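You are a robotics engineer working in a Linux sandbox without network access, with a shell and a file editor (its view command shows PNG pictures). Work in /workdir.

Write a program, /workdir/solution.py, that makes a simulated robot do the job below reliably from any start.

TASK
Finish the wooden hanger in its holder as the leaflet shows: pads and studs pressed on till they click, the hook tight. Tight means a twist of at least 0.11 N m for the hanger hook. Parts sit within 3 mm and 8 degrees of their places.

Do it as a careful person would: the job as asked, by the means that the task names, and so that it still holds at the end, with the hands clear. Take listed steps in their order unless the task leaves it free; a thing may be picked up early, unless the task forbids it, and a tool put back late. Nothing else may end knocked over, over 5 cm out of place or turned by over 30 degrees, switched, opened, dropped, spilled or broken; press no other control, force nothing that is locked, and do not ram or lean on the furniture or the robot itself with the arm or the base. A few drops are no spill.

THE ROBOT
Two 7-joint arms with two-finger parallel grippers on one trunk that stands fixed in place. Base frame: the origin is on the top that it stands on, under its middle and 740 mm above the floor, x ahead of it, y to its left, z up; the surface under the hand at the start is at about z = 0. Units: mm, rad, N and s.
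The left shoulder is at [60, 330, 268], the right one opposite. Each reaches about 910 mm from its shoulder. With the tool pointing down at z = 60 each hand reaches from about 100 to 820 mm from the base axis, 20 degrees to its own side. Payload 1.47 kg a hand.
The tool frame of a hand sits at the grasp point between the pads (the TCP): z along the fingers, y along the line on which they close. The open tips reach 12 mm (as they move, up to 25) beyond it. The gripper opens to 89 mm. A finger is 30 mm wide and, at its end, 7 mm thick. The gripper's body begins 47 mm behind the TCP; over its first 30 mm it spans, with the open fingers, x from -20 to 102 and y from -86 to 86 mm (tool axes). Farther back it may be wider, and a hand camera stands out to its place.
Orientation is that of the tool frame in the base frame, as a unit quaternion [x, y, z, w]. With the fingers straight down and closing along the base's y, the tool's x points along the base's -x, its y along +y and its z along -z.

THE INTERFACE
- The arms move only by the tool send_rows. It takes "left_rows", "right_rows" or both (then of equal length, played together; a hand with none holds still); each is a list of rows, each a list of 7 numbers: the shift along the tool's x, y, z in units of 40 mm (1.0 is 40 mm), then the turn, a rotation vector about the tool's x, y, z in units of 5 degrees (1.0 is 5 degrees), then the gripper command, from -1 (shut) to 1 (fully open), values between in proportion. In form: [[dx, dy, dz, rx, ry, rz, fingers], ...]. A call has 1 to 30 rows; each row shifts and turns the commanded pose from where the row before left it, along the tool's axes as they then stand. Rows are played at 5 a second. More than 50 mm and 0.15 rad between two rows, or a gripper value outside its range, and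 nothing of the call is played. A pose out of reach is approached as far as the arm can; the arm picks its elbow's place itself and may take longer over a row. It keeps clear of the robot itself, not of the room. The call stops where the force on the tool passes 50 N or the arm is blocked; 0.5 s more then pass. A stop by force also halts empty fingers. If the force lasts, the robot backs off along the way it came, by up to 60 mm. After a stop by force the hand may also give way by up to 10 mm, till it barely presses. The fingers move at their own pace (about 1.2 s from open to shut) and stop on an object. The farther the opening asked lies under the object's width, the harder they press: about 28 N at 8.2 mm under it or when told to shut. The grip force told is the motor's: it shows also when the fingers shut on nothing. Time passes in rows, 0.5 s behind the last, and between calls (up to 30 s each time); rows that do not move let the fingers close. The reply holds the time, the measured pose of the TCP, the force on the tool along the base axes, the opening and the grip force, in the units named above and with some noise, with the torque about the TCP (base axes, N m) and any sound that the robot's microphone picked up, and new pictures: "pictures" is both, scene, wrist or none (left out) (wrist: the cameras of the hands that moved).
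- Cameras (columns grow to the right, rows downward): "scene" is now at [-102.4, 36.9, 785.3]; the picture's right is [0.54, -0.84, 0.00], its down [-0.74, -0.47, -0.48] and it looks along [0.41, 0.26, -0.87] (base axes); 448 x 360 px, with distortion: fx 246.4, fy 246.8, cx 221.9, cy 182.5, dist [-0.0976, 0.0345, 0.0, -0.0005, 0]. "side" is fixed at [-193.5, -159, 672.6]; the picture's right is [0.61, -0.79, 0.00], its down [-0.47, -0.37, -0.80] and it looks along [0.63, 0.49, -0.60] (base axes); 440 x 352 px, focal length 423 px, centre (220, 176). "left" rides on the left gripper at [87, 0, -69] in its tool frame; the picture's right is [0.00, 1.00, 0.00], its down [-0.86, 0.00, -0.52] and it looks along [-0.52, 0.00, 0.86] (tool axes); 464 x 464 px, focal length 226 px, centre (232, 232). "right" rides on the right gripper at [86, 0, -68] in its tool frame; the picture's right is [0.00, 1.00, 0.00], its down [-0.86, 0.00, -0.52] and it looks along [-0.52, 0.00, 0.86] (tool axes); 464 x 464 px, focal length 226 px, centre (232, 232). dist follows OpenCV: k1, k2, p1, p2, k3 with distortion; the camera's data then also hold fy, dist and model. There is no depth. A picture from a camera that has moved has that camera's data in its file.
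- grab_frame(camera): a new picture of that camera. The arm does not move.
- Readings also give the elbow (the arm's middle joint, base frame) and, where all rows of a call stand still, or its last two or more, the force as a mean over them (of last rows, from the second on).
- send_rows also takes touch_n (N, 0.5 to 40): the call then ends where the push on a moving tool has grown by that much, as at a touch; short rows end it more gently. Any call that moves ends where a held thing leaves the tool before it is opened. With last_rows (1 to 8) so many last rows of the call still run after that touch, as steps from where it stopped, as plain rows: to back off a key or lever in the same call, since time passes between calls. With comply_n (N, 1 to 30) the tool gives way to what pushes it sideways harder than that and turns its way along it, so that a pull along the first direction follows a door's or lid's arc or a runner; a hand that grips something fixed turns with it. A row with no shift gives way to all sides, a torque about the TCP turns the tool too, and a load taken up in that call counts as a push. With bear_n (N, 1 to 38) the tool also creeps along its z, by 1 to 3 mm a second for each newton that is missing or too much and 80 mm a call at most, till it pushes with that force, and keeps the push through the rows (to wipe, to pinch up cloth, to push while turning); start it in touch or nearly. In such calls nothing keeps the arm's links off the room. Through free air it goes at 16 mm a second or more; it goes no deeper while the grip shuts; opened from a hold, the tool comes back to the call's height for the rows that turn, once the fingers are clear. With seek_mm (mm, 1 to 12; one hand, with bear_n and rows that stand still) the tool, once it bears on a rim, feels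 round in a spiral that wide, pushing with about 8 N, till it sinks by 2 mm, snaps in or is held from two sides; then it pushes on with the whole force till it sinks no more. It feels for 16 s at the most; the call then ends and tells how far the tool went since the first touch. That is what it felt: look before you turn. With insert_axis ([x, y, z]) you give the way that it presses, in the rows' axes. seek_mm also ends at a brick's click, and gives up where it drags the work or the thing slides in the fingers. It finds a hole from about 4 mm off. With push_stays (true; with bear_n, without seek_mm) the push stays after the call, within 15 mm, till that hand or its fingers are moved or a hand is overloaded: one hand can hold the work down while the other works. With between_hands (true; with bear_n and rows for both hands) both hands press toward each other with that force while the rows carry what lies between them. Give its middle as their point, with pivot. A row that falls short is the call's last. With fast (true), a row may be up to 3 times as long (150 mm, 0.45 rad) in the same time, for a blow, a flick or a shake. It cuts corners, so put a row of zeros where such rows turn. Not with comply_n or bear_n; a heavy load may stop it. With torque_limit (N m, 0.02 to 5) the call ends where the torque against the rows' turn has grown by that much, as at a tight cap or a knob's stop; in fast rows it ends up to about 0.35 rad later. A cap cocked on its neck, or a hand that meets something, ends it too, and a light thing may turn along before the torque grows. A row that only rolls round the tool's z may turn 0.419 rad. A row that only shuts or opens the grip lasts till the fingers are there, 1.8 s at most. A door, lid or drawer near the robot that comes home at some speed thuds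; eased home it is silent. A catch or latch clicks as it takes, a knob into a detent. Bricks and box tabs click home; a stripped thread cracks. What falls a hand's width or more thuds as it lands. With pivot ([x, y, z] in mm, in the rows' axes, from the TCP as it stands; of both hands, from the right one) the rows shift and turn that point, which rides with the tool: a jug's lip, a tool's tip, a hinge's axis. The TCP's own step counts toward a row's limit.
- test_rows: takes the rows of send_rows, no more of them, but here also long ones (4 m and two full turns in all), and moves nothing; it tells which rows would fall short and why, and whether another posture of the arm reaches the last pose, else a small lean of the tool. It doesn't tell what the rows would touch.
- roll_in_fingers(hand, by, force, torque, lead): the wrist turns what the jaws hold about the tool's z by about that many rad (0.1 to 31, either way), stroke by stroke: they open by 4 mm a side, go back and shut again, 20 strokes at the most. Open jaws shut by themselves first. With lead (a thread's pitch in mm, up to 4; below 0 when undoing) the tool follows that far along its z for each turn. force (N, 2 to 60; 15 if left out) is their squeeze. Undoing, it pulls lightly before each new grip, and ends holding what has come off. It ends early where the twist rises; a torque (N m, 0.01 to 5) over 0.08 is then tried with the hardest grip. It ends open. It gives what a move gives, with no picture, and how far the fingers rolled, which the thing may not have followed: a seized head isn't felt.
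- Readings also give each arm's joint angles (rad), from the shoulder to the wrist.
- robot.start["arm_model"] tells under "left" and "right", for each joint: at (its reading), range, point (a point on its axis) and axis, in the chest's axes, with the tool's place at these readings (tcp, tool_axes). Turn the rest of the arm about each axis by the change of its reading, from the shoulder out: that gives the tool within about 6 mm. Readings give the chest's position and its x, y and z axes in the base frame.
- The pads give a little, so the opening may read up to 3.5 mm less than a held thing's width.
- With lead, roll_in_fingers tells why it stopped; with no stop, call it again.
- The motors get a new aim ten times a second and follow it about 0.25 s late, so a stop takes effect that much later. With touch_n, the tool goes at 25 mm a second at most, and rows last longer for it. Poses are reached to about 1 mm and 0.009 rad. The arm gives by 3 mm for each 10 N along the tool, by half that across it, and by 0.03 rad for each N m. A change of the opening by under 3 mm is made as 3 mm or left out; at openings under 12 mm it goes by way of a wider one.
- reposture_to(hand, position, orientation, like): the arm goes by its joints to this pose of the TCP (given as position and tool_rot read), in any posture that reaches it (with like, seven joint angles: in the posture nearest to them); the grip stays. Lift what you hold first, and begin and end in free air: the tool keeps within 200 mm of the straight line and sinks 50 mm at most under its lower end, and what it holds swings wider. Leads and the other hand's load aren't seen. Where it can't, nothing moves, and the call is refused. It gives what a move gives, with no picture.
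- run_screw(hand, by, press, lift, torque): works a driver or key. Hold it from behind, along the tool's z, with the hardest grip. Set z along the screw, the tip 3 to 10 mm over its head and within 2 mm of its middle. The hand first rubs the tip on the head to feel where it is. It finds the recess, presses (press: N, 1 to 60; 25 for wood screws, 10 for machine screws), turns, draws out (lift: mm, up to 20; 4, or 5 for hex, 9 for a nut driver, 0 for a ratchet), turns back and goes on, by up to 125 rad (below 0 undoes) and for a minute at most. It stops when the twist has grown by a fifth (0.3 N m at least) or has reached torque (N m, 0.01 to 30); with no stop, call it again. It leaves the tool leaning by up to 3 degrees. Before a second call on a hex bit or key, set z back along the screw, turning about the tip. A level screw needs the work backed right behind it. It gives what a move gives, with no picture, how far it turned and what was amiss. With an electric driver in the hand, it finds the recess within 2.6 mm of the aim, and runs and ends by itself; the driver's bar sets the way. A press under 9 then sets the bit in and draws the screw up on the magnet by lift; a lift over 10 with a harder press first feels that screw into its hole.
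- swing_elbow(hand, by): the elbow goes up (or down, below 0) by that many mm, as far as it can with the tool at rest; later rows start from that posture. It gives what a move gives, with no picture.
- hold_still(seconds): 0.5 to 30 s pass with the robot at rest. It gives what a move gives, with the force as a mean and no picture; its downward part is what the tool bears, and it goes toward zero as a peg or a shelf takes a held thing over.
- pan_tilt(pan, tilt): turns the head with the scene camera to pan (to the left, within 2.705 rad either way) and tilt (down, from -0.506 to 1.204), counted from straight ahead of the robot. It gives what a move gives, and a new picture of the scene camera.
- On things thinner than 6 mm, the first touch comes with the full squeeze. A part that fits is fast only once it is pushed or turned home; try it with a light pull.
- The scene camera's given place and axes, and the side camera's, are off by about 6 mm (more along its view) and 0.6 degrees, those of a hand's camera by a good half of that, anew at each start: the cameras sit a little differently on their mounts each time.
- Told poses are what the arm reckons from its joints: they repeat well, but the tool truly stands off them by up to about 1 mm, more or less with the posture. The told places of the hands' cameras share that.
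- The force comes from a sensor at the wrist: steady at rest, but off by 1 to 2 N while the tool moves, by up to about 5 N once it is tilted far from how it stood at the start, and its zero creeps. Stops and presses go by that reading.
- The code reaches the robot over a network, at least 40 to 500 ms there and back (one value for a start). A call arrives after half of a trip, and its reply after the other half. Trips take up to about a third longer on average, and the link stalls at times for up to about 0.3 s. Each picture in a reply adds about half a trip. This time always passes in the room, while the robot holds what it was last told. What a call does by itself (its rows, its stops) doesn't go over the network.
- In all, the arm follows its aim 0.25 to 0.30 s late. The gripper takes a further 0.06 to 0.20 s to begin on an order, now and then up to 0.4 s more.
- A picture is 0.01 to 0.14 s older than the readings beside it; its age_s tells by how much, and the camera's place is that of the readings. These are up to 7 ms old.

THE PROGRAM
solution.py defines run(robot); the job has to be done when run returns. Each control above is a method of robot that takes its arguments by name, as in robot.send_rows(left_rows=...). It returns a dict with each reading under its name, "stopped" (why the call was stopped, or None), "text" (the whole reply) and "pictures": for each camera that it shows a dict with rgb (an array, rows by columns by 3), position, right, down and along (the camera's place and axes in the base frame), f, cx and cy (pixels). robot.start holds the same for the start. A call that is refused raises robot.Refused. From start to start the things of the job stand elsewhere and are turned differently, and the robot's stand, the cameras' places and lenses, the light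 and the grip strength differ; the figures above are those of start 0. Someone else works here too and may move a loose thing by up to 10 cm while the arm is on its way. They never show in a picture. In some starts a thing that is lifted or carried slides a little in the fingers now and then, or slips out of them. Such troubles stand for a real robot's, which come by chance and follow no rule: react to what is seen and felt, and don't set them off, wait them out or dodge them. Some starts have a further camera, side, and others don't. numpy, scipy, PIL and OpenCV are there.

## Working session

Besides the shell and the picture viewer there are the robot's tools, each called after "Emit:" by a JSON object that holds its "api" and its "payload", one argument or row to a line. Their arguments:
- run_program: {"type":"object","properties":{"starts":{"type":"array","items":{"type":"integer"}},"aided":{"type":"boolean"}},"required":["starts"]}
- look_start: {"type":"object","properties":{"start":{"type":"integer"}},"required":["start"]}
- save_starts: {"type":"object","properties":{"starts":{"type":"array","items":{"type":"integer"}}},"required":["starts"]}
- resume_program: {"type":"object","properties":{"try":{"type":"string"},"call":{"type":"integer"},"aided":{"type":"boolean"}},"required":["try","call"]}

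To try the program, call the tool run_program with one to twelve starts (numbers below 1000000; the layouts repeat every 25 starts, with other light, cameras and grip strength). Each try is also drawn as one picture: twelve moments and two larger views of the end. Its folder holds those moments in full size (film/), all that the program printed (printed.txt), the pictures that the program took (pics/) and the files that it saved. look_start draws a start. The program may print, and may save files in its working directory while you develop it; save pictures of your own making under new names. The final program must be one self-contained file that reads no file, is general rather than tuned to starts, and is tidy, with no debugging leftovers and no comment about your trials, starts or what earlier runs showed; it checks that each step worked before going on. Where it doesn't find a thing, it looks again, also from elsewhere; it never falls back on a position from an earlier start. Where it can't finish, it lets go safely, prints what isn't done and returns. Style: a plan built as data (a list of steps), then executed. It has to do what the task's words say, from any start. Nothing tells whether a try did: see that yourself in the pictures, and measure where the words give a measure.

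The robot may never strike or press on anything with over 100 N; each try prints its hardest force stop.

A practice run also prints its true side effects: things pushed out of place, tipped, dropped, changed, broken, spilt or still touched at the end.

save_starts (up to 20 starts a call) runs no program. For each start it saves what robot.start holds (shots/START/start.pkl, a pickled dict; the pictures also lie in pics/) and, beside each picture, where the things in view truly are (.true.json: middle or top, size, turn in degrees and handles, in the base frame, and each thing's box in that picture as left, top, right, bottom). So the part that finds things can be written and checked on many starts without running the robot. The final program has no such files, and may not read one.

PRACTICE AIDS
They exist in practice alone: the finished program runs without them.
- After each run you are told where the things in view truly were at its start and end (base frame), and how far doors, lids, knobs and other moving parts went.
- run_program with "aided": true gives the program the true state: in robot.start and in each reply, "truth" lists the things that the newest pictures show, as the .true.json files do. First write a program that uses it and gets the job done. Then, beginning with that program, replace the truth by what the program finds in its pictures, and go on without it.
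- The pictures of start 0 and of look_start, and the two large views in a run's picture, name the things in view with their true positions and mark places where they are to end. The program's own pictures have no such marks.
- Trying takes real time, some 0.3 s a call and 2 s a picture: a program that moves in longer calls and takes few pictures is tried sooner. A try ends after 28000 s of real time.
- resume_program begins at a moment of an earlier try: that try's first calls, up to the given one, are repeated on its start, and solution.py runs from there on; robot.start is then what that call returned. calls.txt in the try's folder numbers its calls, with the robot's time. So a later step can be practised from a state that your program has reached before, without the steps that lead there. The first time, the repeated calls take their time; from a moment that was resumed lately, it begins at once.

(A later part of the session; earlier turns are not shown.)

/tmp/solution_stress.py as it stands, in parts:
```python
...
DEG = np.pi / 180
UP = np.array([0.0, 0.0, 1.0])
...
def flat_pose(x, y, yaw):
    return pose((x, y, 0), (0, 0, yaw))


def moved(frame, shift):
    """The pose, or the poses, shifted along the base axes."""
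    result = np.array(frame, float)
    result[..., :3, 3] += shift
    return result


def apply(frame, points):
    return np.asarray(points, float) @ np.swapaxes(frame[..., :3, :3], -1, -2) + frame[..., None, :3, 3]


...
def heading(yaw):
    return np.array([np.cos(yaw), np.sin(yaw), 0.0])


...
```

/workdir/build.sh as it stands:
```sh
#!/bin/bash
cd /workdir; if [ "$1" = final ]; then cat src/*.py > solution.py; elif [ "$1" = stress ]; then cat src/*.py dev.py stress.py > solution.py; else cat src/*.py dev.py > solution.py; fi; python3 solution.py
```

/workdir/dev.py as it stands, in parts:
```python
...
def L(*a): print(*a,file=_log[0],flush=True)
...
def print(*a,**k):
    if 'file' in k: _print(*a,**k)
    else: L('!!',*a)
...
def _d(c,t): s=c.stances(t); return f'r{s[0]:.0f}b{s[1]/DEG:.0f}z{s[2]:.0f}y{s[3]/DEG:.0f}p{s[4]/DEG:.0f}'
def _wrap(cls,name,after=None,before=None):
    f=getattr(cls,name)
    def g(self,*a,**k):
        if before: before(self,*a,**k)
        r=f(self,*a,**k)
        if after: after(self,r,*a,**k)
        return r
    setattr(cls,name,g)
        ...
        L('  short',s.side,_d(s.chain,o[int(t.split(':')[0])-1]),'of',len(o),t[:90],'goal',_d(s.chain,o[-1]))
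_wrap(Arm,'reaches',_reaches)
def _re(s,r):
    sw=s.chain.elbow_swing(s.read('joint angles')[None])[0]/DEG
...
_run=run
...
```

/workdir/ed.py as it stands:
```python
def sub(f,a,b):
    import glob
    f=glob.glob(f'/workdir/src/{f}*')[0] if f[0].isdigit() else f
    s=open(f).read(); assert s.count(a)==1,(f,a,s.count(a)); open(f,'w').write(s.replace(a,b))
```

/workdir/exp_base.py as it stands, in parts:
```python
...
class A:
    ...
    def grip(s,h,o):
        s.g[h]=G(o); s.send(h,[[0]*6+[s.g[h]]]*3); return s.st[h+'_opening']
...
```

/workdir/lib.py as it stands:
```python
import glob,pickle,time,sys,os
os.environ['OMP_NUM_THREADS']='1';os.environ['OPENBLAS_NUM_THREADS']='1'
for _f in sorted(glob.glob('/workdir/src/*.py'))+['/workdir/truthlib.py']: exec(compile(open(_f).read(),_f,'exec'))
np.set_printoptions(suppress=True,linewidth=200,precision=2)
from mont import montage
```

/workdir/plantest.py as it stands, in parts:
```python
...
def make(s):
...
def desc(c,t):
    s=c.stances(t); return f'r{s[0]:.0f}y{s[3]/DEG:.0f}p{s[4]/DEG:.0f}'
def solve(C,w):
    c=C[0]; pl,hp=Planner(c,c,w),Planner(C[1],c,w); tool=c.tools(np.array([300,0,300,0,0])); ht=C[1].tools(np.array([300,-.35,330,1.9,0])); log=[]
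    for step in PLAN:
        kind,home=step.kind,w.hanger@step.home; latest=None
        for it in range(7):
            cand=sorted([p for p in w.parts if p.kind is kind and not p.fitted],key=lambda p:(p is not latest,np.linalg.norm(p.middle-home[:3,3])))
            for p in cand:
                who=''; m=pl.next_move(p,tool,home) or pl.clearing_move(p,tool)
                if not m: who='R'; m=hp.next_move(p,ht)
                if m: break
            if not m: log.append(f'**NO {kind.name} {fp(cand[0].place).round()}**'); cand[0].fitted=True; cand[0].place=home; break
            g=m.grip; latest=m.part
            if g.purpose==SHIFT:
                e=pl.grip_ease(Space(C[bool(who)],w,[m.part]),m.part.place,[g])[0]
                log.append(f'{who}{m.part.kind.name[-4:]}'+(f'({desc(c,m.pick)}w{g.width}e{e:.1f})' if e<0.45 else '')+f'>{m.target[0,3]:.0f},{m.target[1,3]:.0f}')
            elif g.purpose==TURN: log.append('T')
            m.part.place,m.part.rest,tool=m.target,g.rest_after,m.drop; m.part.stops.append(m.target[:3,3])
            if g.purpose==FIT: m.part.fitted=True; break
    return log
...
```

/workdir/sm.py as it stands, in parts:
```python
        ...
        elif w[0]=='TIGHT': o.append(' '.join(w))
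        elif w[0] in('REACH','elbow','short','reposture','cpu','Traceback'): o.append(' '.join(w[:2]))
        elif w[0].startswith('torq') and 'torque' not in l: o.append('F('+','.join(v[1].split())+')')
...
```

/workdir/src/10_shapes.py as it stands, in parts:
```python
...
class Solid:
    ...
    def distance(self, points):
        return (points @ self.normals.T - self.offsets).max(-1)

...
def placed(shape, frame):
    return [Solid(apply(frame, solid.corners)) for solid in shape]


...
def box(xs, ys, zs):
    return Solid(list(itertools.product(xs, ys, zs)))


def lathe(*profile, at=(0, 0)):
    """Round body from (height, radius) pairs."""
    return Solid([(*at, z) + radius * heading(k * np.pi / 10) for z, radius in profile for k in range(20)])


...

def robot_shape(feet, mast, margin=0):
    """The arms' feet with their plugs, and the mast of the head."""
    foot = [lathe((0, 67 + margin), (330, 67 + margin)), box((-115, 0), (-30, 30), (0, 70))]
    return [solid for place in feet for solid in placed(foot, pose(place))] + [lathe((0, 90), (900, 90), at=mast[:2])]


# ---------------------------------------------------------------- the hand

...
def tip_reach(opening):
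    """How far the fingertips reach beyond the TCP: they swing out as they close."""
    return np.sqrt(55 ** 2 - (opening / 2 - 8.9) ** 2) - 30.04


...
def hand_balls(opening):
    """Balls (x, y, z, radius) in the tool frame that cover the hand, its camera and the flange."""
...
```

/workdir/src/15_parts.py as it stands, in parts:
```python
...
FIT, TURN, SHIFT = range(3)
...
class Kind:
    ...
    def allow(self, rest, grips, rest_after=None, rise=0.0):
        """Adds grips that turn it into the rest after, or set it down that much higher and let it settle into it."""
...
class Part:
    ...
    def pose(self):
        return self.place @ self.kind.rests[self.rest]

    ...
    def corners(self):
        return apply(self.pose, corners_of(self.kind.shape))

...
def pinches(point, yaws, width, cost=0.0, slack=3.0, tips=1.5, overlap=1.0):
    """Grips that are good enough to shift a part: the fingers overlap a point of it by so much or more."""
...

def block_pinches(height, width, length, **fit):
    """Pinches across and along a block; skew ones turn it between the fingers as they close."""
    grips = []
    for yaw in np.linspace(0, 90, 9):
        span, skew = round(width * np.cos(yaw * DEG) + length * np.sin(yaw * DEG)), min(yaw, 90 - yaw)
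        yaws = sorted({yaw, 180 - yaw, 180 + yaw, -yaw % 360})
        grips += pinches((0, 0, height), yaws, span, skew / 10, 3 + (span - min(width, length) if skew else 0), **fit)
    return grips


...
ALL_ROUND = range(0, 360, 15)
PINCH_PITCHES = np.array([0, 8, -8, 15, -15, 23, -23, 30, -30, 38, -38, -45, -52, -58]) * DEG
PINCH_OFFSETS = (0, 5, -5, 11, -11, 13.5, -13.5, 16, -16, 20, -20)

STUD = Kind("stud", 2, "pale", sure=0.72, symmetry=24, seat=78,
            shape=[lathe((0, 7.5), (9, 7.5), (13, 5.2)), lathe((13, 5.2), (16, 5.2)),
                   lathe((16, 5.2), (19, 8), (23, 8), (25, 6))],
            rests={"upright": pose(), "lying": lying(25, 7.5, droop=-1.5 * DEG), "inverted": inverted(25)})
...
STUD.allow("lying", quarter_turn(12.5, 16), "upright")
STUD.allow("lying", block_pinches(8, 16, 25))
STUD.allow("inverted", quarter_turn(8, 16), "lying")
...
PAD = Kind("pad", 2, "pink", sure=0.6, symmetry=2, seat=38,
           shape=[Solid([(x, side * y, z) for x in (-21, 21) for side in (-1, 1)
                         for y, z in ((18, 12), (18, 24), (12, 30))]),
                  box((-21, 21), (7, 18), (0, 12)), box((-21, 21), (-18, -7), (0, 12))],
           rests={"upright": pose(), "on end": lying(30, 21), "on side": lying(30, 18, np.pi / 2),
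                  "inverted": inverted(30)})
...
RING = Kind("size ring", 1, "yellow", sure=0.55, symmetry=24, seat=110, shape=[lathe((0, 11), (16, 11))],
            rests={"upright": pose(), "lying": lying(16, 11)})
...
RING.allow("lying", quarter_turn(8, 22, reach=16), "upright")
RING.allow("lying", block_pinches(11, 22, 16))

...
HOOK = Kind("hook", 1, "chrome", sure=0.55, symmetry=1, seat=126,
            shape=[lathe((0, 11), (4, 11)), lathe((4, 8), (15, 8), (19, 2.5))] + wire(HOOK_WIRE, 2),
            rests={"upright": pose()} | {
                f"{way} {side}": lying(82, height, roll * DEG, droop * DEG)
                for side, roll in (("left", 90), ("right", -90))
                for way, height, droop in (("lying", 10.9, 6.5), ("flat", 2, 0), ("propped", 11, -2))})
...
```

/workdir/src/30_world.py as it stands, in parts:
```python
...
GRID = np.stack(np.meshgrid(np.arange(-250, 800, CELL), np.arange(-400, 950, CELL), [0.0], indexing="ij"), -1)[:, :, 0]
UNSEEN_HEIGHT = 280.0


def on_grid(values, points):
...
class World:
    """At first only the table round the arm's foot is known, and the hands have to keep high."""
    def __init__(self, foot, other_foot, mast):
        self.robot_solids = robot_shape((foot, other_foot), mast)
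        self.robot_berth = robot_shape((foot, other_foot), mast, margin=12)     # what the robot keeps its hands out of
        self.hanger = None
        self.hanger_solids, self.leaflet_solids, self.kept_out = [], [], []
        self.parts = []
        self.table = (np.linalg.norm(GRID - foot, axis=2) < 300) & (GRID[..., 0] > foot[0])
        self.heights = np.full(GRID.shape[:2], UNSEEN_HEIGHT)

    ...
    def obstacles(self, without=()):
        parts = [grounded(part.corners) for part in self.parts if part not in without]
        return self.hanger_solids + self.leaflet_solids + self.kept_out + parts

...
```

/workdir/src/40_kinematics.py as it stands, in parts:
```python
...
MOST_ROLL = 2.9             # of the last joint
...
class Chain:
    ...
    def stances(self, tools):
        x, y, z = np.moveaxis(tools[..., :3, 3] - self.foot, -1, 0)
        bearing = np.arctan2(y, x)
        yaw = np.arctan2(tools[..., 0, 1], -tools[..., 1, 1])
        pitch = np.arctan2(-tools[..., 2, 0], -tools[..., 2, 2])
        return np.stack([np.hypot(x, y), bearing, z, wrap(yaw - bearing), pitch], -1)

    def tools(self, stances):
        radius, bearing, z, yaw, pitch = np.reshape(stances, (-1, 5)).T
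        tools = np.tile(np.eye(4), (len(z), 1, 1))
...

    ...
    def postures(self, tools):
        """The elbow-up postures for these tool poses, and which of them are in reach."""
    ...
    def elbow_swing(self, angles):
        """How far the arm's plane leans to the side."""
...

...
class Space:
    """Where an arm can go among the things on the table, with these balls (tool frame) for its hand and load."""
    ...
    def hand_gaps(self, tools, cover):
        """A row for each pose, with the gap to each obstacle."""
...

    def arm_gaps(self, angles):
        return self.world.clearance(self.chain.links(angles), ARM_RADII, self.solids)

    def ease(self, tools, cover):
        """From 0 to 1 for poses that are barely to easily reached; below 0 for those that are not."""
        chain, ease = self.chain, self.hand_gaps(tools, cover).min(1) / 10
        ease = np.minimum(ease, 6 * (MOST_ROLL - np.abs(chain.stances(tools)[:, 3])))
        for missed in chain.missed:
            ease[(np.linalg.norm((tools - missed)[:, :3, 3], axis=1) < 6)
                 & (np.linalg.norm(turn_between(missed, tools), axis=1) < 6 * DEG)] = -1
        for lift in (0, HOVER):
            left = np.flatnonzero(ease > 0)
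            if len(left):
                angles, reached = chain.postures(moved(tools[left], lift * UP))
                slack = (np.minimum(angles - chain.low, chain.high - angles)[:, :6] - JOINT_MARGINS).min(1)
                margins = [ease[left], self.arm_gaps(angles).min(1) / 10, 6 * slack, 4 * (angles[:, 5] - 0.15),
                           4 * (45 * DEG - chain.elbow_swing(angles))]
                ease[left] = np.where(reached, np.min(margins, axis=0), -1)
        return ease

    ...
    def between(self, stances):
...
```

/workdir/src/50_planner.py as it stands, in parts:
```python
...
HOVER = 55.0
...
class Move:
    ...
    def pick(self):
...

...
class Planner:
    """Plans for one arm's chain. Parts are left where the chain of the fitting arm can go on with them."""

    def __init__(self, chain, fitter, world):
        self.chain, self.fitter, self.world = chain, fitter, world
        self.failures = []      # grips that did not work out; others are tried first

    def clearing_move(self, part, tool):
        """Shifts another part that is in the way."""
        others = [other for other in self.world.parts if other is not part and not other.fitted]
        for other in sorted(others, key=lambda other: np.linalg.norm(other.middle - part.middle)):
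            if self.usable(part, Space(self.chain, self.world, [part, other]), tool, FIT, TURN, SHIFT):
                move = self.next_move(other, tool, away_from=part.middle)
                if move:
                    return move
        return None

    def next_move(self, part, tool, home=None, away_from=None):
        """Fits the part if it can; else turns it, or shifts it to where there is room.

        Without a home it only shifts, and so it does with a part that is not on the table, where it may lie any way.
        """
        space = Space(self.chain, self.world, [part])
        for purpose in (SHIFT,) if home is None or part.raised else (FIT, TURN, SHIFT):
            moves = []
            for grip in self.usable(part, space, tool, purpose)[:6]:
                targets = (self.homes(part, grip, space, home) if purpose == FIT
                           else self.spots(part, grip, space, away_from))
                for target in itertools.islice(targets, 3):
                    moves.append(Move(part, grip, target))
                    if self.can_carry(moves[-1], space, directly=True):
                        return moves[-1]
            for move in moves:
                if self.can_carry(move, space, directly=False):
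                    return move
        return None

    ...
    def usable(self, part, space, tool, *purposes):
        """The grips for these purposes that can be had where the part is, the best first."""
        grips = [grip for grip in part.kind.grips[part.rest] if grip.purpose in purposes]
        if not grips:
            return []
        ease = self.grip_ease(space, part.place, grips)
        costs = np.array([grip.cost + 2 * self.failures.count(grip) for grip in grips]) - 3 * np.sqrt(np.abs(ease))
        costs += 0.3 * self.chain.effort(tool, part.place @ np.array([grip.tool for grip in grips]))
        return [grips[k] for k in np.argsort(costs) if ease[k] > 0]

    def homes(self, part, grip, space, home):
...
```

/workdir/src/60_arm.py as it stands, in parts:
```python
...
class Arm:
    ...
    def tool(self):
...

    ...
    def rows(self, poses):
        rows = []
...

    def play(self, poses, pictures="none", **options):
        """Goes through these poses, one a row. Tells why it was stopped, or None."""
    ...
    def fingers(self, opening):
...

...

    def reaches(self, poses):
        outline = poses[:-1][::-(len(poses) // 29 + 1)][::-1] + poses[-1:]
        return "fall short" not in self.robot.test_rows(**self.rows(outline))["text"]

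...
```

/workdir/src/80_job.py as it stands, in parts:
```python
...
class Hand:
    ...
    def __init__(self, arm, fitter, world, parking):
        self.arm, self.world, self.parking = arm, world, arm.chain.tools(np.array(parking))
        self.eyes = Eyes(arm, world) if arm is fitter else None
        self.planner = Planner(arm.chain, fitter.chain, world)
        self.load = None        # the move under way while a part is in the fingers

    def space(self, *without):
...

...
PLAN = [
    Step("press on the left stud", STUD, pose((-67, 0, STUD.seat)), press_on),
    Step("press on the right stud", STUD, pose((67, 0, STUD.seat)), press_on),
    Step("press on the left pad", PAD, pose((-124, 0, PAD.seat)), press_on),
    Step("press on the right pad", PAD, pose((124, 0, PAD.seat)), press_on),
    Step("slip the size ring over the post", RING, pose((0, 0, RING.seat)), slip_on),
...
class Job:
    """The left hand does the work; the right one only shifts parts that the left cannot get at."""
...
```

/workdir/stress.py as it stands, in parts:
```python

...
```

```bash
cd /workdir && cat > tidy2.py <<'EOF'
from ed import sub
sub('10','''def robot_shape(feet, mast, margin=0):
    """The arms' feet with their plugs, and the mast of the head."""
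    foot = [lathe((0, 67 + margin), (330, 67 + margin)), box((-115, 0), (-30, 30), (0, 70))]
    return [solid for place in feet for solid in placed(foot, pose(place))] + [lathe((0, 90), (900, 90), at=mast[:2])]
''','''def robot_shape(feet, mast, margin=0):
    """The arms' feet with their plugs, and the mast of the head."""
    foot = [lathe((0, 67 + margin), (330, 67 + margin)),
            box((-115 - margin, 0), (-30 - margin, 30 + margin), (0, 70 + margin))]
    return ([solid for place in feet for solid in placed(foot, pose(place))]
            + [lathe((0, 90 + margin), (900, 90 + margin), at=mast[:2])])
''')
sub('30','''UNSEEN_HEIGHT = 280.0
''','''UNSEEN_HEIGHT = 280.0
BERTH = 12.0                # about how far the robot keeps its hands off itself
''')
sub('30','''margin=12)     # what the robot keeps its hands out of''','''BERTH)''')
sub('40','''    def arm_gaps(self, angles):''','''    def near_robot(self, tool, cover):
        """Whether it is in doubt that the robot lets its hand come so near itself."""
        return self.hand_gaps(tool[None], cover)[0, len(self.solids):-1].min() < 10

    def arm_gaps(self, angles):''')
sub('40','''        chain, ease = self.chain, self.hand_gaps(tools, cover).min(1) / 10
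        ease = np.minimum(ease, 6 * (MOST_ROLL - np.abs(chain.stances(tools)[:, 3])))
''','''        chain, gaps = self.chain, self.hand_gaps(tools, cover)
        berth = gaps[:, len(self.solids):-1]
        berth[:] = np.maximum(berth, 1 + berth / BERTH)
        ease = np.minimum(gaps.min(1) / 10, 6 * (MOST_ROLL - np.abs(chain.stances(tools)[:, 3])))
''')
sub('50','''    def __init__(self, chain, fitter, world):
        self.chain, self.fitter, self.world = chain, fitter, world
''','''    def __init__(self, arm, fitter, world):
        self.arm, self.chain, self.fitter, self.world = arm, arm.chain, fitter.chain, world
''')
sub('50','''"""Plans for one arm's chain. Parts are left where the chain of the fitting arm can go on with them."""''','''"""Plans for one arm. Parts are left where the fitting arm can go on with them."""''')
sub('50','''            for grip in self.usable(part, space, tool, purpose)[:6]:
''','''            for grip in itertools.islice(self.usable(part, space, tool, purpose), 6):
''')
sub('50','''            if self.usable(part, Space(self.chain, self.world, [part, other]), tool, FIT, TURN, SHIFT):''',
'''            if any(self.usable(part, Space(self.chain, self.world, [part, other]), tool, FIT, TURN, SHIFT)):''')
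sub('50','''        return [grips[k] for k in np.argsort(costs) if ease[k] > 0]
''','''        hopeful = [grips[k] for k in np.argsort(costs) if ease[k] > 0][:150]
        return (grip for grip in hopeful if self.admits(space, part.place @ grip.tool, grip.opening))

    def admits(self, space, pick, opening):
        """Near its own body, the robot itself is asked whether its hand can get to a pick."""
        return all(self.arm.admits(tool, opening) for tool in (pick, moved(pick, HOVER * UP))
                   if space.near_robot(tool, hand_balls(opening)))
''')
sub('60','''    def reaches(self, poses):
''','''    def admits(self, tool, opening):
        """Whether any posture reaches this pose. The robot tests it with the fingers as they stand, so they are set."""
        if not 0 <= self.asked - opening < 5:
            self.fingers(opening)
        return "no clear posture" not in self.robot.test_rows(**self.rows([tool]))["text"]

    def reaches(self, poses):
''')
sub('80','''Planner(arm.chain, fitter.chain, world)''','''Planner(arm, fitter, world)''')
sub('15','''def block_pinches(height, width, length, **fit):
    """Pinches across and along a block; skew ones turn it between the fingers as they close."""
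    grips = []
    for yaw in np.linspace(0, 90, 9):
''','''def block_pinches(height, width, length, ways=np.linspace(0, 90, 9), cost=0.0, **fit):
    """Pinches across (0 degrees) and along a block; skew ones turn it between the fingers as they close."""
    grips = []
    for yaw in ways:
''')
sub('15','''        grips += pinches((0, 0, height), yaws, span, skew / 10, 3 + (span - min(width, length) if skew else 0), **fit)
    return grips
''','''        slack = 3 + (span - min(width, length) if skew else 0)
        grips += pinches((0, 0, height), yaws, span, cost + skew / 10, slack, **fit)
    return grips


def roller_pinches(radius, length):
    """Pinches on a round part that lies on its side. Its flat ends can be held by their very rims."""
    size = radius, 2 * radius, length
    return block_pinches(*size) + block_pinches(*size, ways=(70, 80, 90), cost=5, overlap=3 - radius)
''')
sub('15','''STUD.allow("lying", block_pinches(8, 16, 25))''','''STUD.allow("lying", roller_pinches(8, 25))''')
sub('15','''RING.allow("lying", block_pinches(11, 22, 16))''','''RING.allow("lying", roller_pinches(11, 16))''')
sub('15','''PINCH_OFFSETS = (0, 5, -5, 11, -11, 13.5, -13.5, 16, -16, 20, -20)''','''PINCH_OFFSETS = (0, 5, -5, 11, -11, 13.5, -13.5, 16, -16, 20, -20, 22.5, 25)''')
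sub('plantest.py','''def solve(C,w):
    c=C[0]; pl,hp=Planner(c,c,w),Planner(C[1],c,w);''','''class FA:
    n=0
    def __init__(s,c): s.chain=c
    def admits(s,tool,op):
        FA.n+=1; B=hand_balls(op); P=apply(tool,B[:,:3])
        d=np.min([np.linalg.norm(P[:,:2]-(60+x,330),axis=1) for x in(-14,14)],0)-B[:,3]
        return (d>np.where((abs(B[:,1])>30)&(B[:,2]<-30),68,57.5)).all()
_P=Planner
def Planner(a,b,w): return _P(FA(a),FA(b),w)
def solve(C,w):
    c=C[0]; pl,hp=Planner(c,c,w),Planner(C[1],c,w);''')
EOF
python3 tidy2.py; cat > mc3.py <<'EOF'
from plantest import *
rng=np.random.default_rng(int(sys.argv[1])); t0=time.time(); R={}
foot=np.array([60,330,0.])
while time.time()-t0<float(sys.argv[2]):
  for k,rest in ((1,'lying'),(1,'upright'),(3,'upright'),(4,'upright'),(4,'lying')):
    s=int(rng.integers(25)); C,w=make(s); c=C[0]
    for step in PLAN[:k]:
        p=[p for p in w.parts if p.kind is step.kind and not p.fitted][0]; p.fitted=True; p.rest='upright'; p.place=w.hanger@step.home
    step=PLAN[k]; p=[p for p in w.parts if p.kind is step.kind and not p.fitted][0]; p.rest=rest
    while 1:
        b=rng.uniform(-70,70)*DEG; y=rng.uniform(0,2*np.pi)
        for r in np.arange(70,120,0.5):
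            p.place=flat_pose(*(foot+r*heading(b))[:2],b+y); K=p.corners[:,:2]; K=np.vstack([K,(K[:,None]+K).reshape(-1,2)/2])
            if np.linalg.norm(K-foot[:2],axis=1).min()>63: break
        if min(o.distance(p.corners).min() for o in w.obstacles([p]))>2: break
    pl,hp=Planner(c,c,w),Planner(C[1],c,w); tool=c.tools(np.array([300,0,300,0,0])); ht=C[1].tools(np.array([300,-.35,330,1.9,0])); FA.n=0; t=time.time()
    who='';m=pl.next_move(p,tool,w.hanger@step.home) or pl.clearing_move(p,tool)
    if not m: who='R'; m=hp.next_move(p,ht)
    R.setdefault((p.kind.name,rest),[]).append(f'b{b/DEG:.0f}y{y/DEG%180:.0f}:'+('NO' if not m else 'clear' if m.part is not p else who+desc(c,m.pick)+f'w{m.grip.width}')+f'/{FA.n}')
for k,v in R.items(): print(k,*v)
EOF
python3 mc3.py 1 200
```

```text
('stud', 'lying') b63y52:NO/0 b40y109:NO/0 b6y100:NO/8 b-6y22:NO/0 b40y69:NO/0 b31y121:NO/0 b24y151:NO/0 b-17y114:Rr98y3p23w29/9 b-10y132:NO/4 b37y71:NO/0 b-55y73:Rr94y-5p23w27/2 b-40y48:Rr98y-17p23w29/2 b-15y83:NO/12 b68y93:NO/0
('stud', 'upright') b63y112:NO/0 b-51y145:NO/0 b-48y169:NO/0 b49y33:NO/0 b42y69:NO/0 b-40y50:NO/0 b46y139:NO/0 b-45y143:NO/0 b18y112:NO/0 b-17y152:NO/0 b66y99:NO/0 b40y106:NO/0 b48y140:NO/0 b20y137:NO/0
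('pad', 'upright') b46y147:r107y-27p30w36/2 b-42y94:r108y3p30w42/2 b-54y44:r108y36p30w36/2 b-34y122:r108y26p30w42/3 b50y130:r109y32p30w42/2 b43y167:r114y-10p30w36/2 b-36y97:r108y5p30w42/2 b-69y94:r108y3p30w42/2 b6y71:r111y-15p30w42/2 b23y164:r114y-12p30w36/2 b36y35:r106y29p30w36/2 b38y9:r113y7p30w36/2 b18y70:r112y-15p30w42/2 b-17y1:r110y1p30w36/2
('size ring', 'upright') b7y10:NO/0 b-31y175:NO/0 b39y41:NO/0 b2y91:NO/0 b53y170:NO/0 b-2y142:NO/0 b-40y119:NO/0 b-55y48:NO/0 b69y88:NO/0 b48y82:NO/0 b58y68:NO/0 b65y145:NO/0 b3y111:NO/0 b-1y170:NO/0
('size ring', 'lying') b5y119:r103y14p30w20/6 b67y166:NO/0 b-64y10:NO/0 b-49y115:r102y19p30w16/3 b-69y52:r102y-20p30w20/2 b-11y32:NO/0 b46y59:r100y-16p30w20/4 b-17y81:r97y-7p30w16/2 b-60y93:r96y2p30w16/2 b-19y161:NO/0 b-59y176:NO/0 b-29y125:r101y11p30w23/11 b62y72:r100y-13p30w16/2 b-30y89:r96y-0p30w16/2
```

```bash
cd /workdir && cat > t.py <<'EOF'
from plantest import *
C,w=make(0); c=C[0]; print(c.low,c.high); sp=Space(c,w,w.parts)
for p in (15,19,23,26,30):
  for y in (0,20):
    for r in (92,98,104):
        z=1.5+15*abs(np.sin(p*DEG))+tip_reach(25)*np.cos(p*DEG)
        T=c.tools(np.array([[r,40*DEG,z,y*DEG,p*DEG]])); a,ok=c.postures(T)
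        B=hand_balls(33); P=apply(T[0],B[:,:3]); d=np.linalg.norm(P[:,:2]-(60,330),axis=1)-B[:,3]
        print(p,y,r,a[0],ok,round(c.elbow_swing(a)[0]/DEG),sp.ease(T,B),d[B[:,2]>-30].min().round(1),d[B[:,2]<=-30].min().round(1))
EOF
python3 t.py
```

```text
[-3.05 -2.02 -3.05 -0.05 -3.05 -1.66 -3.05] [3.05 2.06 3.05 3.16 3.05 3.11 3.05]
15 0 92 [-1.52 -1.19  1.44  3.16  1.22  1.41 -0.78] [False] 67 [-0.11] 71.4 53.0
15 0 98 [-1.49 -1.01  1.32  3.16  1.09  1.23 -0.69] [False] 55 [-0.06] 77.2 59.0
15 0 104 [-1.3  -0.71  0.94  3.16  0.71  0.98 -0.46] [False] 32 [-0.01] 83.0 65.0
15 20 92 [-1.59 -2.02  1.68  3.16  1.47  2.35 -0.68] [False] 63 [-0.11] 64.2 54.1
15 20 98 [-1.59 -2.    1.62  3.16  1.43  2.22 -0.65] [False] 66 [-0.06] 70.1 60.1
15 20 104 [-1.6  -1.75  1.52  3.16  1.36  1.98 -0.61] [False] 79 [-0.01] 76.0 66.1
19 0 92 [-1.06 -0.58  0.53  3.16  0.37  0.95 -0.24] [False] 16 [-0.05] 70.2 60.2
19 0 98 [-0.81 -0.55  0.17  3.16  0.12  0.92 -0.08] [False] 5 [-0.] 76.0 66.2
19 0 104 [-0.73 -0.55  0.04  3.16  0.03  0.9  -0.02] [False] 1 [-1.] 81.9 72.2
19 20 92 [-0.1  -1.58 -1.51  3.16 -1.23  1.77  0.99] [False] 86 [-0.05] 63.0 60.7
19 20 98 [-0.1  -1.34 -1.39  3.16 -1.13  1.53  0.93] [False] 73 [-1.] 68.9 66.7
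19 20 104 [-0.3  -0.65 -0.81  3.16 -0.51  0.95  0.54] [False] 26 [-1.] 74.8 72.7
23 0 92 [-0.7  -0.53 -0.    3.16 -0.    0.94  0.  ] [False] 0 [-1.] 69.2 67.4
23 0 98 [-0.7  -0.53 -0.    3.16 -0.    0.93  0.  ] [False] 0 [-1.] 75.0 73.4
23 0 104 [-0.7  -0.53 -0.    3.16  0.    0.92  0.  ] [False] 0 [-1.] 80.8 79.4
23 20 92 [-0.18 -0.8  -1.08  3.16 -0.73  1.09  0.66] [False] 39 [-0.04] 61.9 67.5
23 20 98 [-0.84 -0.53 -0.01  3.16  0.09  0.93  0.13] [False] 0 [-1.] 67.8 73.5
23 20 104 [-0.82 -0.53 -0.04  3.16  0.07  0.92  0.14] [False] 1 [-1.] 73.7 79.5
26 0 92 [-0.7  -0.52  0.    3.16  0.    0.96  0.  ] [False] 0 [-1.] 68.4 72.9
26 0 98 [-0.7  -0.49  0.    3.14  0.    0.94  0.  ] [ True] 0 [0.01] 74.2 78.9
26 0 104 [-0.7  -0.46  0.    3.12  0.    0.93  0.  ] [ True] 0 [0.11] 80.0 84.9
26 20 92 [-0.77 -0.52 -0.14  3.16  0.01  0.96  0.17] [False] 4 [-0.04] 61.1 72.6
26 20 98 [-0.76 -0.51 -0.15  3.15  0.01  0.94  0.17] [ True] 4 [-0.05] 67.0 78.6
26 20 104 [-0.75 -0.48 -0.15  3.13  0.02  0.93  0.17] [ True] 4 [0.06] 73.0 84.6
30 0 92 [-0.7  -0.41  0.    3.1   0.    0.97  0.  ] [ True] 0 [0.01] 67.6 80.1
30 0 98 [-0.7  -0.38  0.    3.08  0.    0.96  0.  ] [ True] 0 [0.06] 73.3 86.1
30 0 104 [-0.7  -0.35  0.    3.06  0.    0.95  0.  ] [ True] 0 [0.1] 79.1 92.1
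30 20 92 [-0.75 -0.43 -0.16  3.11  0.02  0.97  0.15] [ True] 4 [-0.05] 60.2 79.4
30 20 98 [-0.74 -0.4  -0.16  3.1   0.03  0.96  0.15] [ True] 4 [-0.] 66.1 85.4
30 20 104 [-0.74 -0.37 -0.16  3.08  0.04  0.95  0.15] [ True] 3 [0.05] 72.1 91.4
```

```bash
cd /workdir && cp src_bak_036/15_parts.py /tmp/15_old.py && cat > tidy3.py <<'EOF'
from ed import sub
sub('15','''def block_pinches(height, width, length, ways=np.linspace(0, 90, 9), cost=0.0, **fit):
    """Pinches across (0 degrees) and along a block; skew ones turn it between the fingers as they close."""
    grips = []
    for yaw in ways:
''','''def block_pinches(height, width, length, **fit):
    """Pinches across and along a block; skew ones turn it between the fingers as they close."""
    grips = []
    for yaw in np.linspace(0, 90, 9):
''')
sub('15','''span, cost + skew / 10, slack, **fit)
    return grips


def roller_pinches(radius, length):
    """Pinches on a round part that lies on its side. Its flat ends can be held by their very rims."""
    size = radius, 2 * radius, length
    return block_pinches(*size) + block_pinches(*size, ways=(70, 80, 90), cost=5, overlap=3 - radius)
''','''span, skew / 10, slack, **fit)
    return grips
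''')
sub('15','''roller_pinches(8, 25)''','''block_pinches(8, 16, 25, spare=7.5)''')
sub('15','''roller_pinches(11, 16)''','''block_pinches(11, 22, 16, spare=6)''')
sub('15','''pinches((0, 0, 11), ALL_ROUND, 22))''','''pinches((0, 0, 11), ALL_ROUND, 22, spare=4.5))''')
sub('15','''tips=1.5, overlap=1.0):
    """Grips that are good enough to shift a part: the fingers overlap a point of it by so much or more."""
''','''tips=1.5, overlap=1.0, spare=0.0):
    """Grips that are good enough to shift a part: the fingers overlap a point of it by so much or more.

    As a last resort they may fall short of that by spare, and hold the part by its edge.
    """
''')
sub('15','''        if margin >= 0:
            awkward = cost + abs(pitch) + abs(aside) / 15 + 1 / (0.5 + margin)
''','''        if margin >= -spare:
            awkward = cost + abs(pitch) + abs(aside) / 15 + (1 / (0.5 + margin) if margin >= 0 else 7 - margin)
''')
sub('15','''23, -23, 30''','''23, -23, 27, 30''')
sub('15','''20, -20, 22.5, 25)''','''20, -20, 22, 24, 26)''')
EOF
python3 tidy3.py; python3 mc3.py 1 240; time python3 -c "
from lib import *
print({(k.name,r):len(g) for k in (STUD,PAD,RING,HOOK) for r,g in k.grips.items()})"
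```

```text
('stud', 'lying') b63y52:r93y-4p30w30/2 b40y109:r95y6p27w28/2 b6y100:r96y7p27w25/2 b-6y22:r94y-0p30w24/3 b40y69:r94y1p27w29/4 b31y121:r95y7p27w29/2 b24y151:r97y-5p27w24/5 b-17y114:r94y-8p27w30/3 b-10y132:r93y-2p30w29/3 b37y71:r93y3p27w29/5 b-55y73:r93y-4p27w28/2 b-40y48:r96y-7p27w30/2 b-15y83:r93y-5p27w25/2 b68y93:r93y2p27w25/2 b-41y146:r94y-0p30w27/2 b-66y161:r94y-6p30w21/2 b-30y102:r95y1p27w28/2 b10y57:r93y1p30w30/2 b-7y165:r97y-3p27w21/5 b34y54:r93y-2p30w30/2 b54y114:r94y1p27w29/2 b52y151:r94y-6p27w24/2
('stud', 'upright') b63y112:NO/0 b-51y145:NO/0 b-48y169:NO/0 b49y33:NO/0 b42y69:NO/0 b-40y50:NO/0 b46y139:NO/0 b-45y143:NO/0 b18y112:NO/0 b-17y152:NO/0 b66y99:NO/0 b40y106:NO/0 b48y140:NO/0 b20y137:NO/0 b-68y109:NO/0 b-3y46:NO/0 b-35y27:NO/0 b-48y4:NO/0 b64y107:NO/0 b-65y155:NO/0 b-67y117:NO/0 b60y44:NO/0
('pad', 'upright') b46y147:r115y-25p27w36/2 b-42y94:r109y3p30w42/2 b-54y44:r108y36p27w36/2 b-34y122:r108y26p27w42/4 b50y130:r108y33p27w42/2 b43y167:r113y-10p30w36/2 b-36y97:r109y5p30w42/2 b-69y94:r109y3p30w42/2 b6y71:r112y-14p30w42/2 b23y164:r113y-12p30w36/2 b36y35:r106y29p27w36/2 b38y9:r112y7p30w36/2 b18y70:r112y-15p27w42/2 b-17y1:r109y1p30w36/2 b-33y126:r116y19p30w48/4 b-39y22:r116y17p30w36/2 b6y99:r110y6p30w42/2 b-50y78:r111y-9p30w42/2 b48y158:r116y-17p30w36/2 b26y56:r108y-27p27w42/4 b-57y167:r115y-10p30w36/2 b-54y41:r109y33p27w36/2
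('size ring', 'upright') b7y10:NO/0 b-31y175:r95y-4p27w22/2 b39y41:r95y-3p27w22/2 b2y91:r95y1p27w22/2 b53y170:r95y4p27w22/2 b-2y142:r97y5p27w22/4 b-40y119:r95y-0p27w22/2 b-55y48:r95y2p27w22/2 b69y88:r95y-2p27w22/2 b48y82:r95y5p27w22/2 b58y68:r95y-5p27w22/2 b65y145:r95y-4p27w22/2 b3y111:r97y5p27w22/4 b-1y170:r97y4p27w22/4 b15y110:r95y4p27w22/2 b41y38:r95y6p27w22/3 b4y40:r97y-4p27w22/4 b-51y17:r95y1p27w22/2 b-67y43:r95y-2p27w22/2 b-67y29:r95y-0p27w22/2 b35y122:r95y1p27w22/2 b-57y47:r95y2p27w22/2
('size ring', 'lying') b5y119:r98y5p27w23/6 b67y166:r94y-2p27w25/2 b-64y10:r95y8p27w22/2 b-49y115:r94y2p27w23/2 b-69y52:r94y-3p27w26/2 b-11y32:r93y-1p30w27/3 b46y59:r94y2p27w26/4 b-17y81:r96y-7p27w16/2 b-60y93:r95y2p27w16/2 b-19y161:r95y-6p27w25/2 b-59y176:r95y-3p27w22/2 b-29y125:r94y1p27w26/3 b62y72:r96y-14p27w16/2 b-30y89:r95y-0p27w16/2 b-19y94:r98y3p27w16/3 b51y84:r95y-5p27w16/2 b-44y63:r94y-4p27w23/2 b-46y69:r94y1p27w23/2 b-57y36:r94y2p30w27/2 b-40y149:r96y-6p27w26/2 b-16y122:r94y-1p27w26/3 b16y12:r93y0p27w25/3
{('stud', 'upright'): 3216, ('stud', 'lying'): 8578, ('stud', 'inverted'): 5280, ('pad', 'upright'): 10820, ('pad', 'on end'): 10818, ('pad', 'on side'): 10818, ('pad', 'inverted'): 10820, ('size ring', 'upright'): 6048, ('size ring', 'lying'): 9220, ('hook', 'upright'): 500, ('hook', 'lying left'): 983, ('hook', 'propped left'): 1269, ('hook', 'flat left'): 12, ('hook', 'lying right'): 983, ('hook', 'propped right'): 1269, ('hook', 'flat right'): 12}
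real	0m3.023s
user	0m2.868s
sys	0m0.132s
```

```bash
cd /workdir && python3 - <<'EOF'
from ed import sub
sub('dev.py',"_wrap(Arm,'reaches',_reaches)","_wrap(Arm,'reaches',_reaches)\n_wrap(Arm,'admits',lambda s,r,t,o:r or L('  veto',s.side,_d(s.chain,t),o))")
sub('sm.py',"('REACH','elbow',","('REACH','veto','elbow',")
EOF
./build.sh
```

```text
(no output)
```

Emit:
{"api": "resume_program", "payload": {
  "try": "036_start84",
  "call": 85,
  "aided": true
}}

```text
start 84: the program crashed; ended at 163 s after 0 calls; force stops 0; side effects: none; picture: runs/039_start84/film.png
truly, at the start (base frame, mm): size ring middle [252.0, 451.0, 8.0], turned 138.0 degrees; shoulder pad middle [227.0, 328.0, 15.0], turned 7.0 degrees; strap stud middle [201.0, 398.0, 8.0], turned -20.0 degrees; shoulder pad middle [149.0, 295.0, 15.0], turned -86.0 degrees; strap stud middle [236.0, 177.0, 8.0], turned -74.0 degrees; hanger hook middle [163.0, 548.0, 7.0], turned -129.0 degrees; hanger leaflet middle [518.0, 424.0, 133.0], turned -88.0 degrees; small wooden hanger middle [350.0, 407.0, 75.0], turned -87.0 degrees; folded orange t-shirt middle [384.0, -463.0, 30.0], turned -85.0 degrees; folded white t-shirt middle [391.0, -469.0, 10.0], turned -88.0 degrees; small blue t-shirt middle [391.0, -120.0, 24.0], its own corners (two of the hem, then the upper outer ends) [[373.0, -99.0, 2.0], [328.0, -57.0, 3.0], [349.0, -47.0, 4.0], [450.0, -161.0, 1.0]], the middle of its top edge [391.0, 0.0, 2.0], 26% lying open
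truly, at the end (base frame, mm): size ring middle [252.0, 451.0, 8.0], turned 138.0 degrees; shoulder pad middle [227.0, 328.0, 15.0], turned 7.0 degrees; strap stud middle [111.0, 385.0, 8.0], turned -116.0 degrees; shoulder pad middle [149.0, 295.0, 15.0], turned -86.0 degrees; strap stud middle [236.0, 177.0, 8.0], turned -74.0 degrees; hanger hook middle [163.0, 548.0, 7.0], turned -129.0 degrees; small wooden hanger middle [350.0, 407.0, 75.0], turned -87.0 degrees; folded orange t-shirt middle [384.0, -463.0, 30.0], turned -85.0 degrees; hanger leaflet middle [518.0, 424.0, 133.0], turned -88.0 degrees; folded white t-shirt middle [391.0, -469.0, 10.0], turned -88.0 degrees; cedar block middle [193.0, -689.0, 9.0], turned -95.0 degrees; small blue t-shirt middle [391.0, -120.0, 24.0], its own corners (two of the hem, then the upper outer ends) [[373.0, -99.0, 2.0], [328.0, -57.0, 3.0], [349.0, -47.0, 4.0], [450.0, -161.0, 1.0]], the middle of its top edge [391.0, 0.0, 2.0], 26% lying open
Traceback (most recent call last):
  File "solution.py", line 1989, in run
    try: _run(robot)
         ~~~~^^^^^^^
  File "solution.py", line 1908, in run
    job, steps = Job(robot), list(PLAN)
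                 ~~~^^^^^^^
  File "solution.py", line 1832, in __init__
    self.world = World(left.chain.foot, right.chain.foot, mast=robot.start["pictures"]["scene"]["position"])
                                                               ~~~~~~~~~~~~~~~~~~~~~~~^^^^^^^^^
KeyError: 'scene'
```

```bash
cd /workdir && ls runs | tail -1; python3 sm.py 039; head -50 runs/039*/log.txt | cut -c1-200
```

```text
039_start84
84: Traceback (most
Traceback (most recent call last):
  File "solution.py", line 1989, in run
    try: _run(robot)
         ~~~~^^^^^^^
  File "solution.py", line 1908, in run
    job, steps = Job(robot), list(PLAN)
                 ~~~^^^^^^^
  File "solution.py", line 1832, in __init__
    self.world = World(left.chain.foot, right.chain.foot, mast=robot.start["pictures"]["scene"]["position"])
                                                               ~~~~~~~~~~~~~~~~~~~~~~~^^^^^^^^^
KeyError: 'scene'
```

```bash
cd /workdir && python3 - <<'EOF'
from ed import sub
sub('dev.py',"    try: _run(robot)\n","""    if 'scene' not in robot.start['pictures']:
        for c in('scene','left'): robot.start['pictures'].update(robot.grab_frame(camera=c)['pictures'])
        for _ in range(2):
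            a=Arm(robot,'left'); s=a.chain.stances(a.tool); a.play(Space(a.chain,World(a.chain.foot,a.chain.foot,(0,0))).between([s,s+(40,0,120,0,0)])); a.rest(2,pictures='both'); robot.start.update(a.reading)
    try: _run(robot)
""")
EOF
./build.sh
```

```text
(no output)
```

Emit:
{"api": "resume_program", "payload": {
  "try": "036_start84",
  "call": 85,
  "aided": true
}}

```text
start 84: the program crashed; ended at 165 s after 3 calls; force stops 0; side effects: none; picture: runs/040_start84/film.png
truly, at the start (base frame, mm): size ring middle [252.0, 451.0, 8.0], turned 138.0 degrees; shoulder pad middle [227.0, 328.0, 15.0], turned 7.0 degrees; strap stud middle [201.0, 398.0, 8.0], turned -20.0 degrees; shoulder pad middle [149.0, 295.0, 15.0], turned -86.0 degrees; strap stud middle [236.0, 177.0, 8.0], turned -74.0 degrees; hanger hook middle [163.0, 548.0, 7.0], turned -129.0 degrees; hanger leaflet middle [518.0, 424.0, 133.0], turned -88.0 degrees; small wooden hanger middle [350.0, 407.0, 75.0], turned -87.0 degrees; folded orange t-shirt middle [384.0, -463.0, 30.0], turned -85.0 degrees; folded white t-shirt middle [391.0, -469.0, 10.0], turned -88.0 degrees; small blue t-shirt middle [391.0, -120.0, 24.0], its own corners (two of the hem, then the upper outer ends) [[373.0, -99.0, 2.0], [328.0, -57.0, 3.0], [349.0, -47.0, 4.0], [450.0, -161.0, 1.0]], the middle of its top edge [391.0, 0.0, 2.0], 26% lying open
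truly, at the end (base frame, mm): size ring middle [252.0, 451.0, 8.0], turned 138.0 degrees; shoulder pad middle [227.0, 328.0, 15.0], turned 7.0 degrees; strap stud middle [111.0, 385.0, 8.0], turned -116.0 degrees; shoulder pad middle [149.0, 295.0, 15.0], turned -86.0 degrees; strap stud middle [236.0, 177.0, 8.0], turned -74.0 degrees; small wooden hanger middle [350.0, 407.0, 75.0], turned -87.0 degrees; hanger leaflet middle [518.0, 424.0, 133.0], turned -88.0 degrees; folded orange t-shirt middle [384.0, -463.0, 30.0], turned -85.0 degrees; folded white t-shirt middle [391.0, -469.0, 10.0], turned -88.0 degrees; cedar block middle [193.0, -689.0, 9.0], turned -95.0 degrees; small blue t-shirt middle [391.0, -120.0, 24.0], its own corners (two of the hem, then the upper outer ends) [[373.0, -99.0, 2.0], [328.0, -57.0, 3.0], [349.0, -47.0, 4.0], [450.0, -161.0, 1.0]], the middle of its top edge [391.0, 0.0, 2.0], 26% lying open
Traceback (most recent call last):
  File "solution.py", line 1992, in run
    a=Arm(robot,'left'); s=a.chain.stances(a.tool); a.play(Space(a.chain,World(a.chain.foot,a.chain.foot,(0,0))).between([s,s+(40,0,120,0,0)])); a.rest(2,pictures='both'); robot.start.update(a.reading)
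                                                    ~~~~~~^^^^^^^^^^^^^^^^^^^^^^^^^^^^^^^^^^^^^^^^^^^^^^^^^^^^^^^^^^^^^^^^^^^^^^^^^^^^^^^^^^^^^
  File "solution.py", line 1940, in g
    if after: after(self,r,*a,**k)
              ~~~~~^^^^^^^^^^^^^^^
  File "solution.py", line 1959, in _played
    R=s.reading; ld=_job[0].worker.load; fit=ld and ld.grip.purpose==FIT; touch='force on the tool changed' in str(r)
                    ^^^^^^^^^^^^^^
AttributeError: 'NoneType' object has no attribute 'worker'
```

```bash
cd /workdir && python3 sm.py 040; head -50 runs/040*/log.txt | cut -c1-200
```

```text
84: 
```

```bash
cd /workdir && python3 - <<'EOF'
from ed import sub
sub('dev.py',"        for _ in range(2):\n            a=Arm","        _job[0]=Job(robot)\n        for _ in range(2):\n            a=Arm")
EOF
./build.sh
```

```text
(no output)
```

Emit:
{"api": "resume_program", "payload": {
  "try": "036_start84",
  "call": 85,
  "aided": true
}}

```text
start 84: the program ran to its end; ended at 3278 s after 1533 calls; force stops 0; side effects: none; picture: runs/041_start84/film.png
truly, at the start (base frame, mm): size ring middle [252.0, 451.0, 8.0], turned 138.0 degrees; shoulder pad middle [227.0, 328.0, 15.0], turned 7.0 degrees; strap stud middle [201.0, 398.0, 8.0], turned -20.0 degrees; shoulder pad middle [149.0, 295.0, 15.0], turned -86.0 degrees; strap stud middle [236.0, 177.0, 8.0], turned -74.0 degrees; hanger hook middle [163.0, 548.0, 7.0], turned -129.0 degrees; hanger leaflet middle [518.0, 424.0, 133.0], turned -88.0 degrees; small wooden hanger middle [350.0, 407.0, 75.0], turned -87.0 degrees; folded orange t-shirt middle [384.0, -463.0, 30.0], turned -85.0 degrees; folded white t-shirt middle [391.0, -469.0, 10.0], turned -88.0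 degrees; small blue t-shirt middle [391.0, -120.0, 24.0], its own corners (two of the hem, then the upper outer ends) [[373.0, -99.0, 2.0], [328.0, -57.0, 3.0], [349.0, -47.0, 4.0], [450.0, -161.0, 1.0]], the middle of its top edge [391.0, 0.0, 2.0], 26% lying open
truly, at the end (base frame, mm): size ring middle [252.0, 451.0, 8.0], turned 138.0 degrees; shoulder pad middle [227.0, 328.0, 15.0], turned 7.0 degrees; strap stud middle [101.0, 389.0, 8.0], turned -119.0 degrees; shoulder pad middle [149.0, 295.0, 15.0], turned -86.0 degrees; strap stud middle [346.0, 474.0, 91.0], turned 133.0 degrees; hanger hook middle [163.0, 548.0, 7.0], turned -129.0 degrees; folded orange t-shirt middle [384.0, -463.0, 30.0], turned -85.0 degrees; folded white t-shirt middle [391.0, -469.0, 10.0], turned -88.0 degrees; cedar block middle [193.0, -689.0, 9.0], turned -95.0 degrees; small blue t-shirt middle [391.0, -120.0, 24.0], its own corners (two of the hem, then the upper outer ends) [[373.0, -99.0, 2.0], [328.0, -57.0, 3.0], [349.0, -47.0, 4.0], [450.0, -161.0, 1.0]], the middle of its top edge [391.0, 0.0, 2.0], 26% lying open
```

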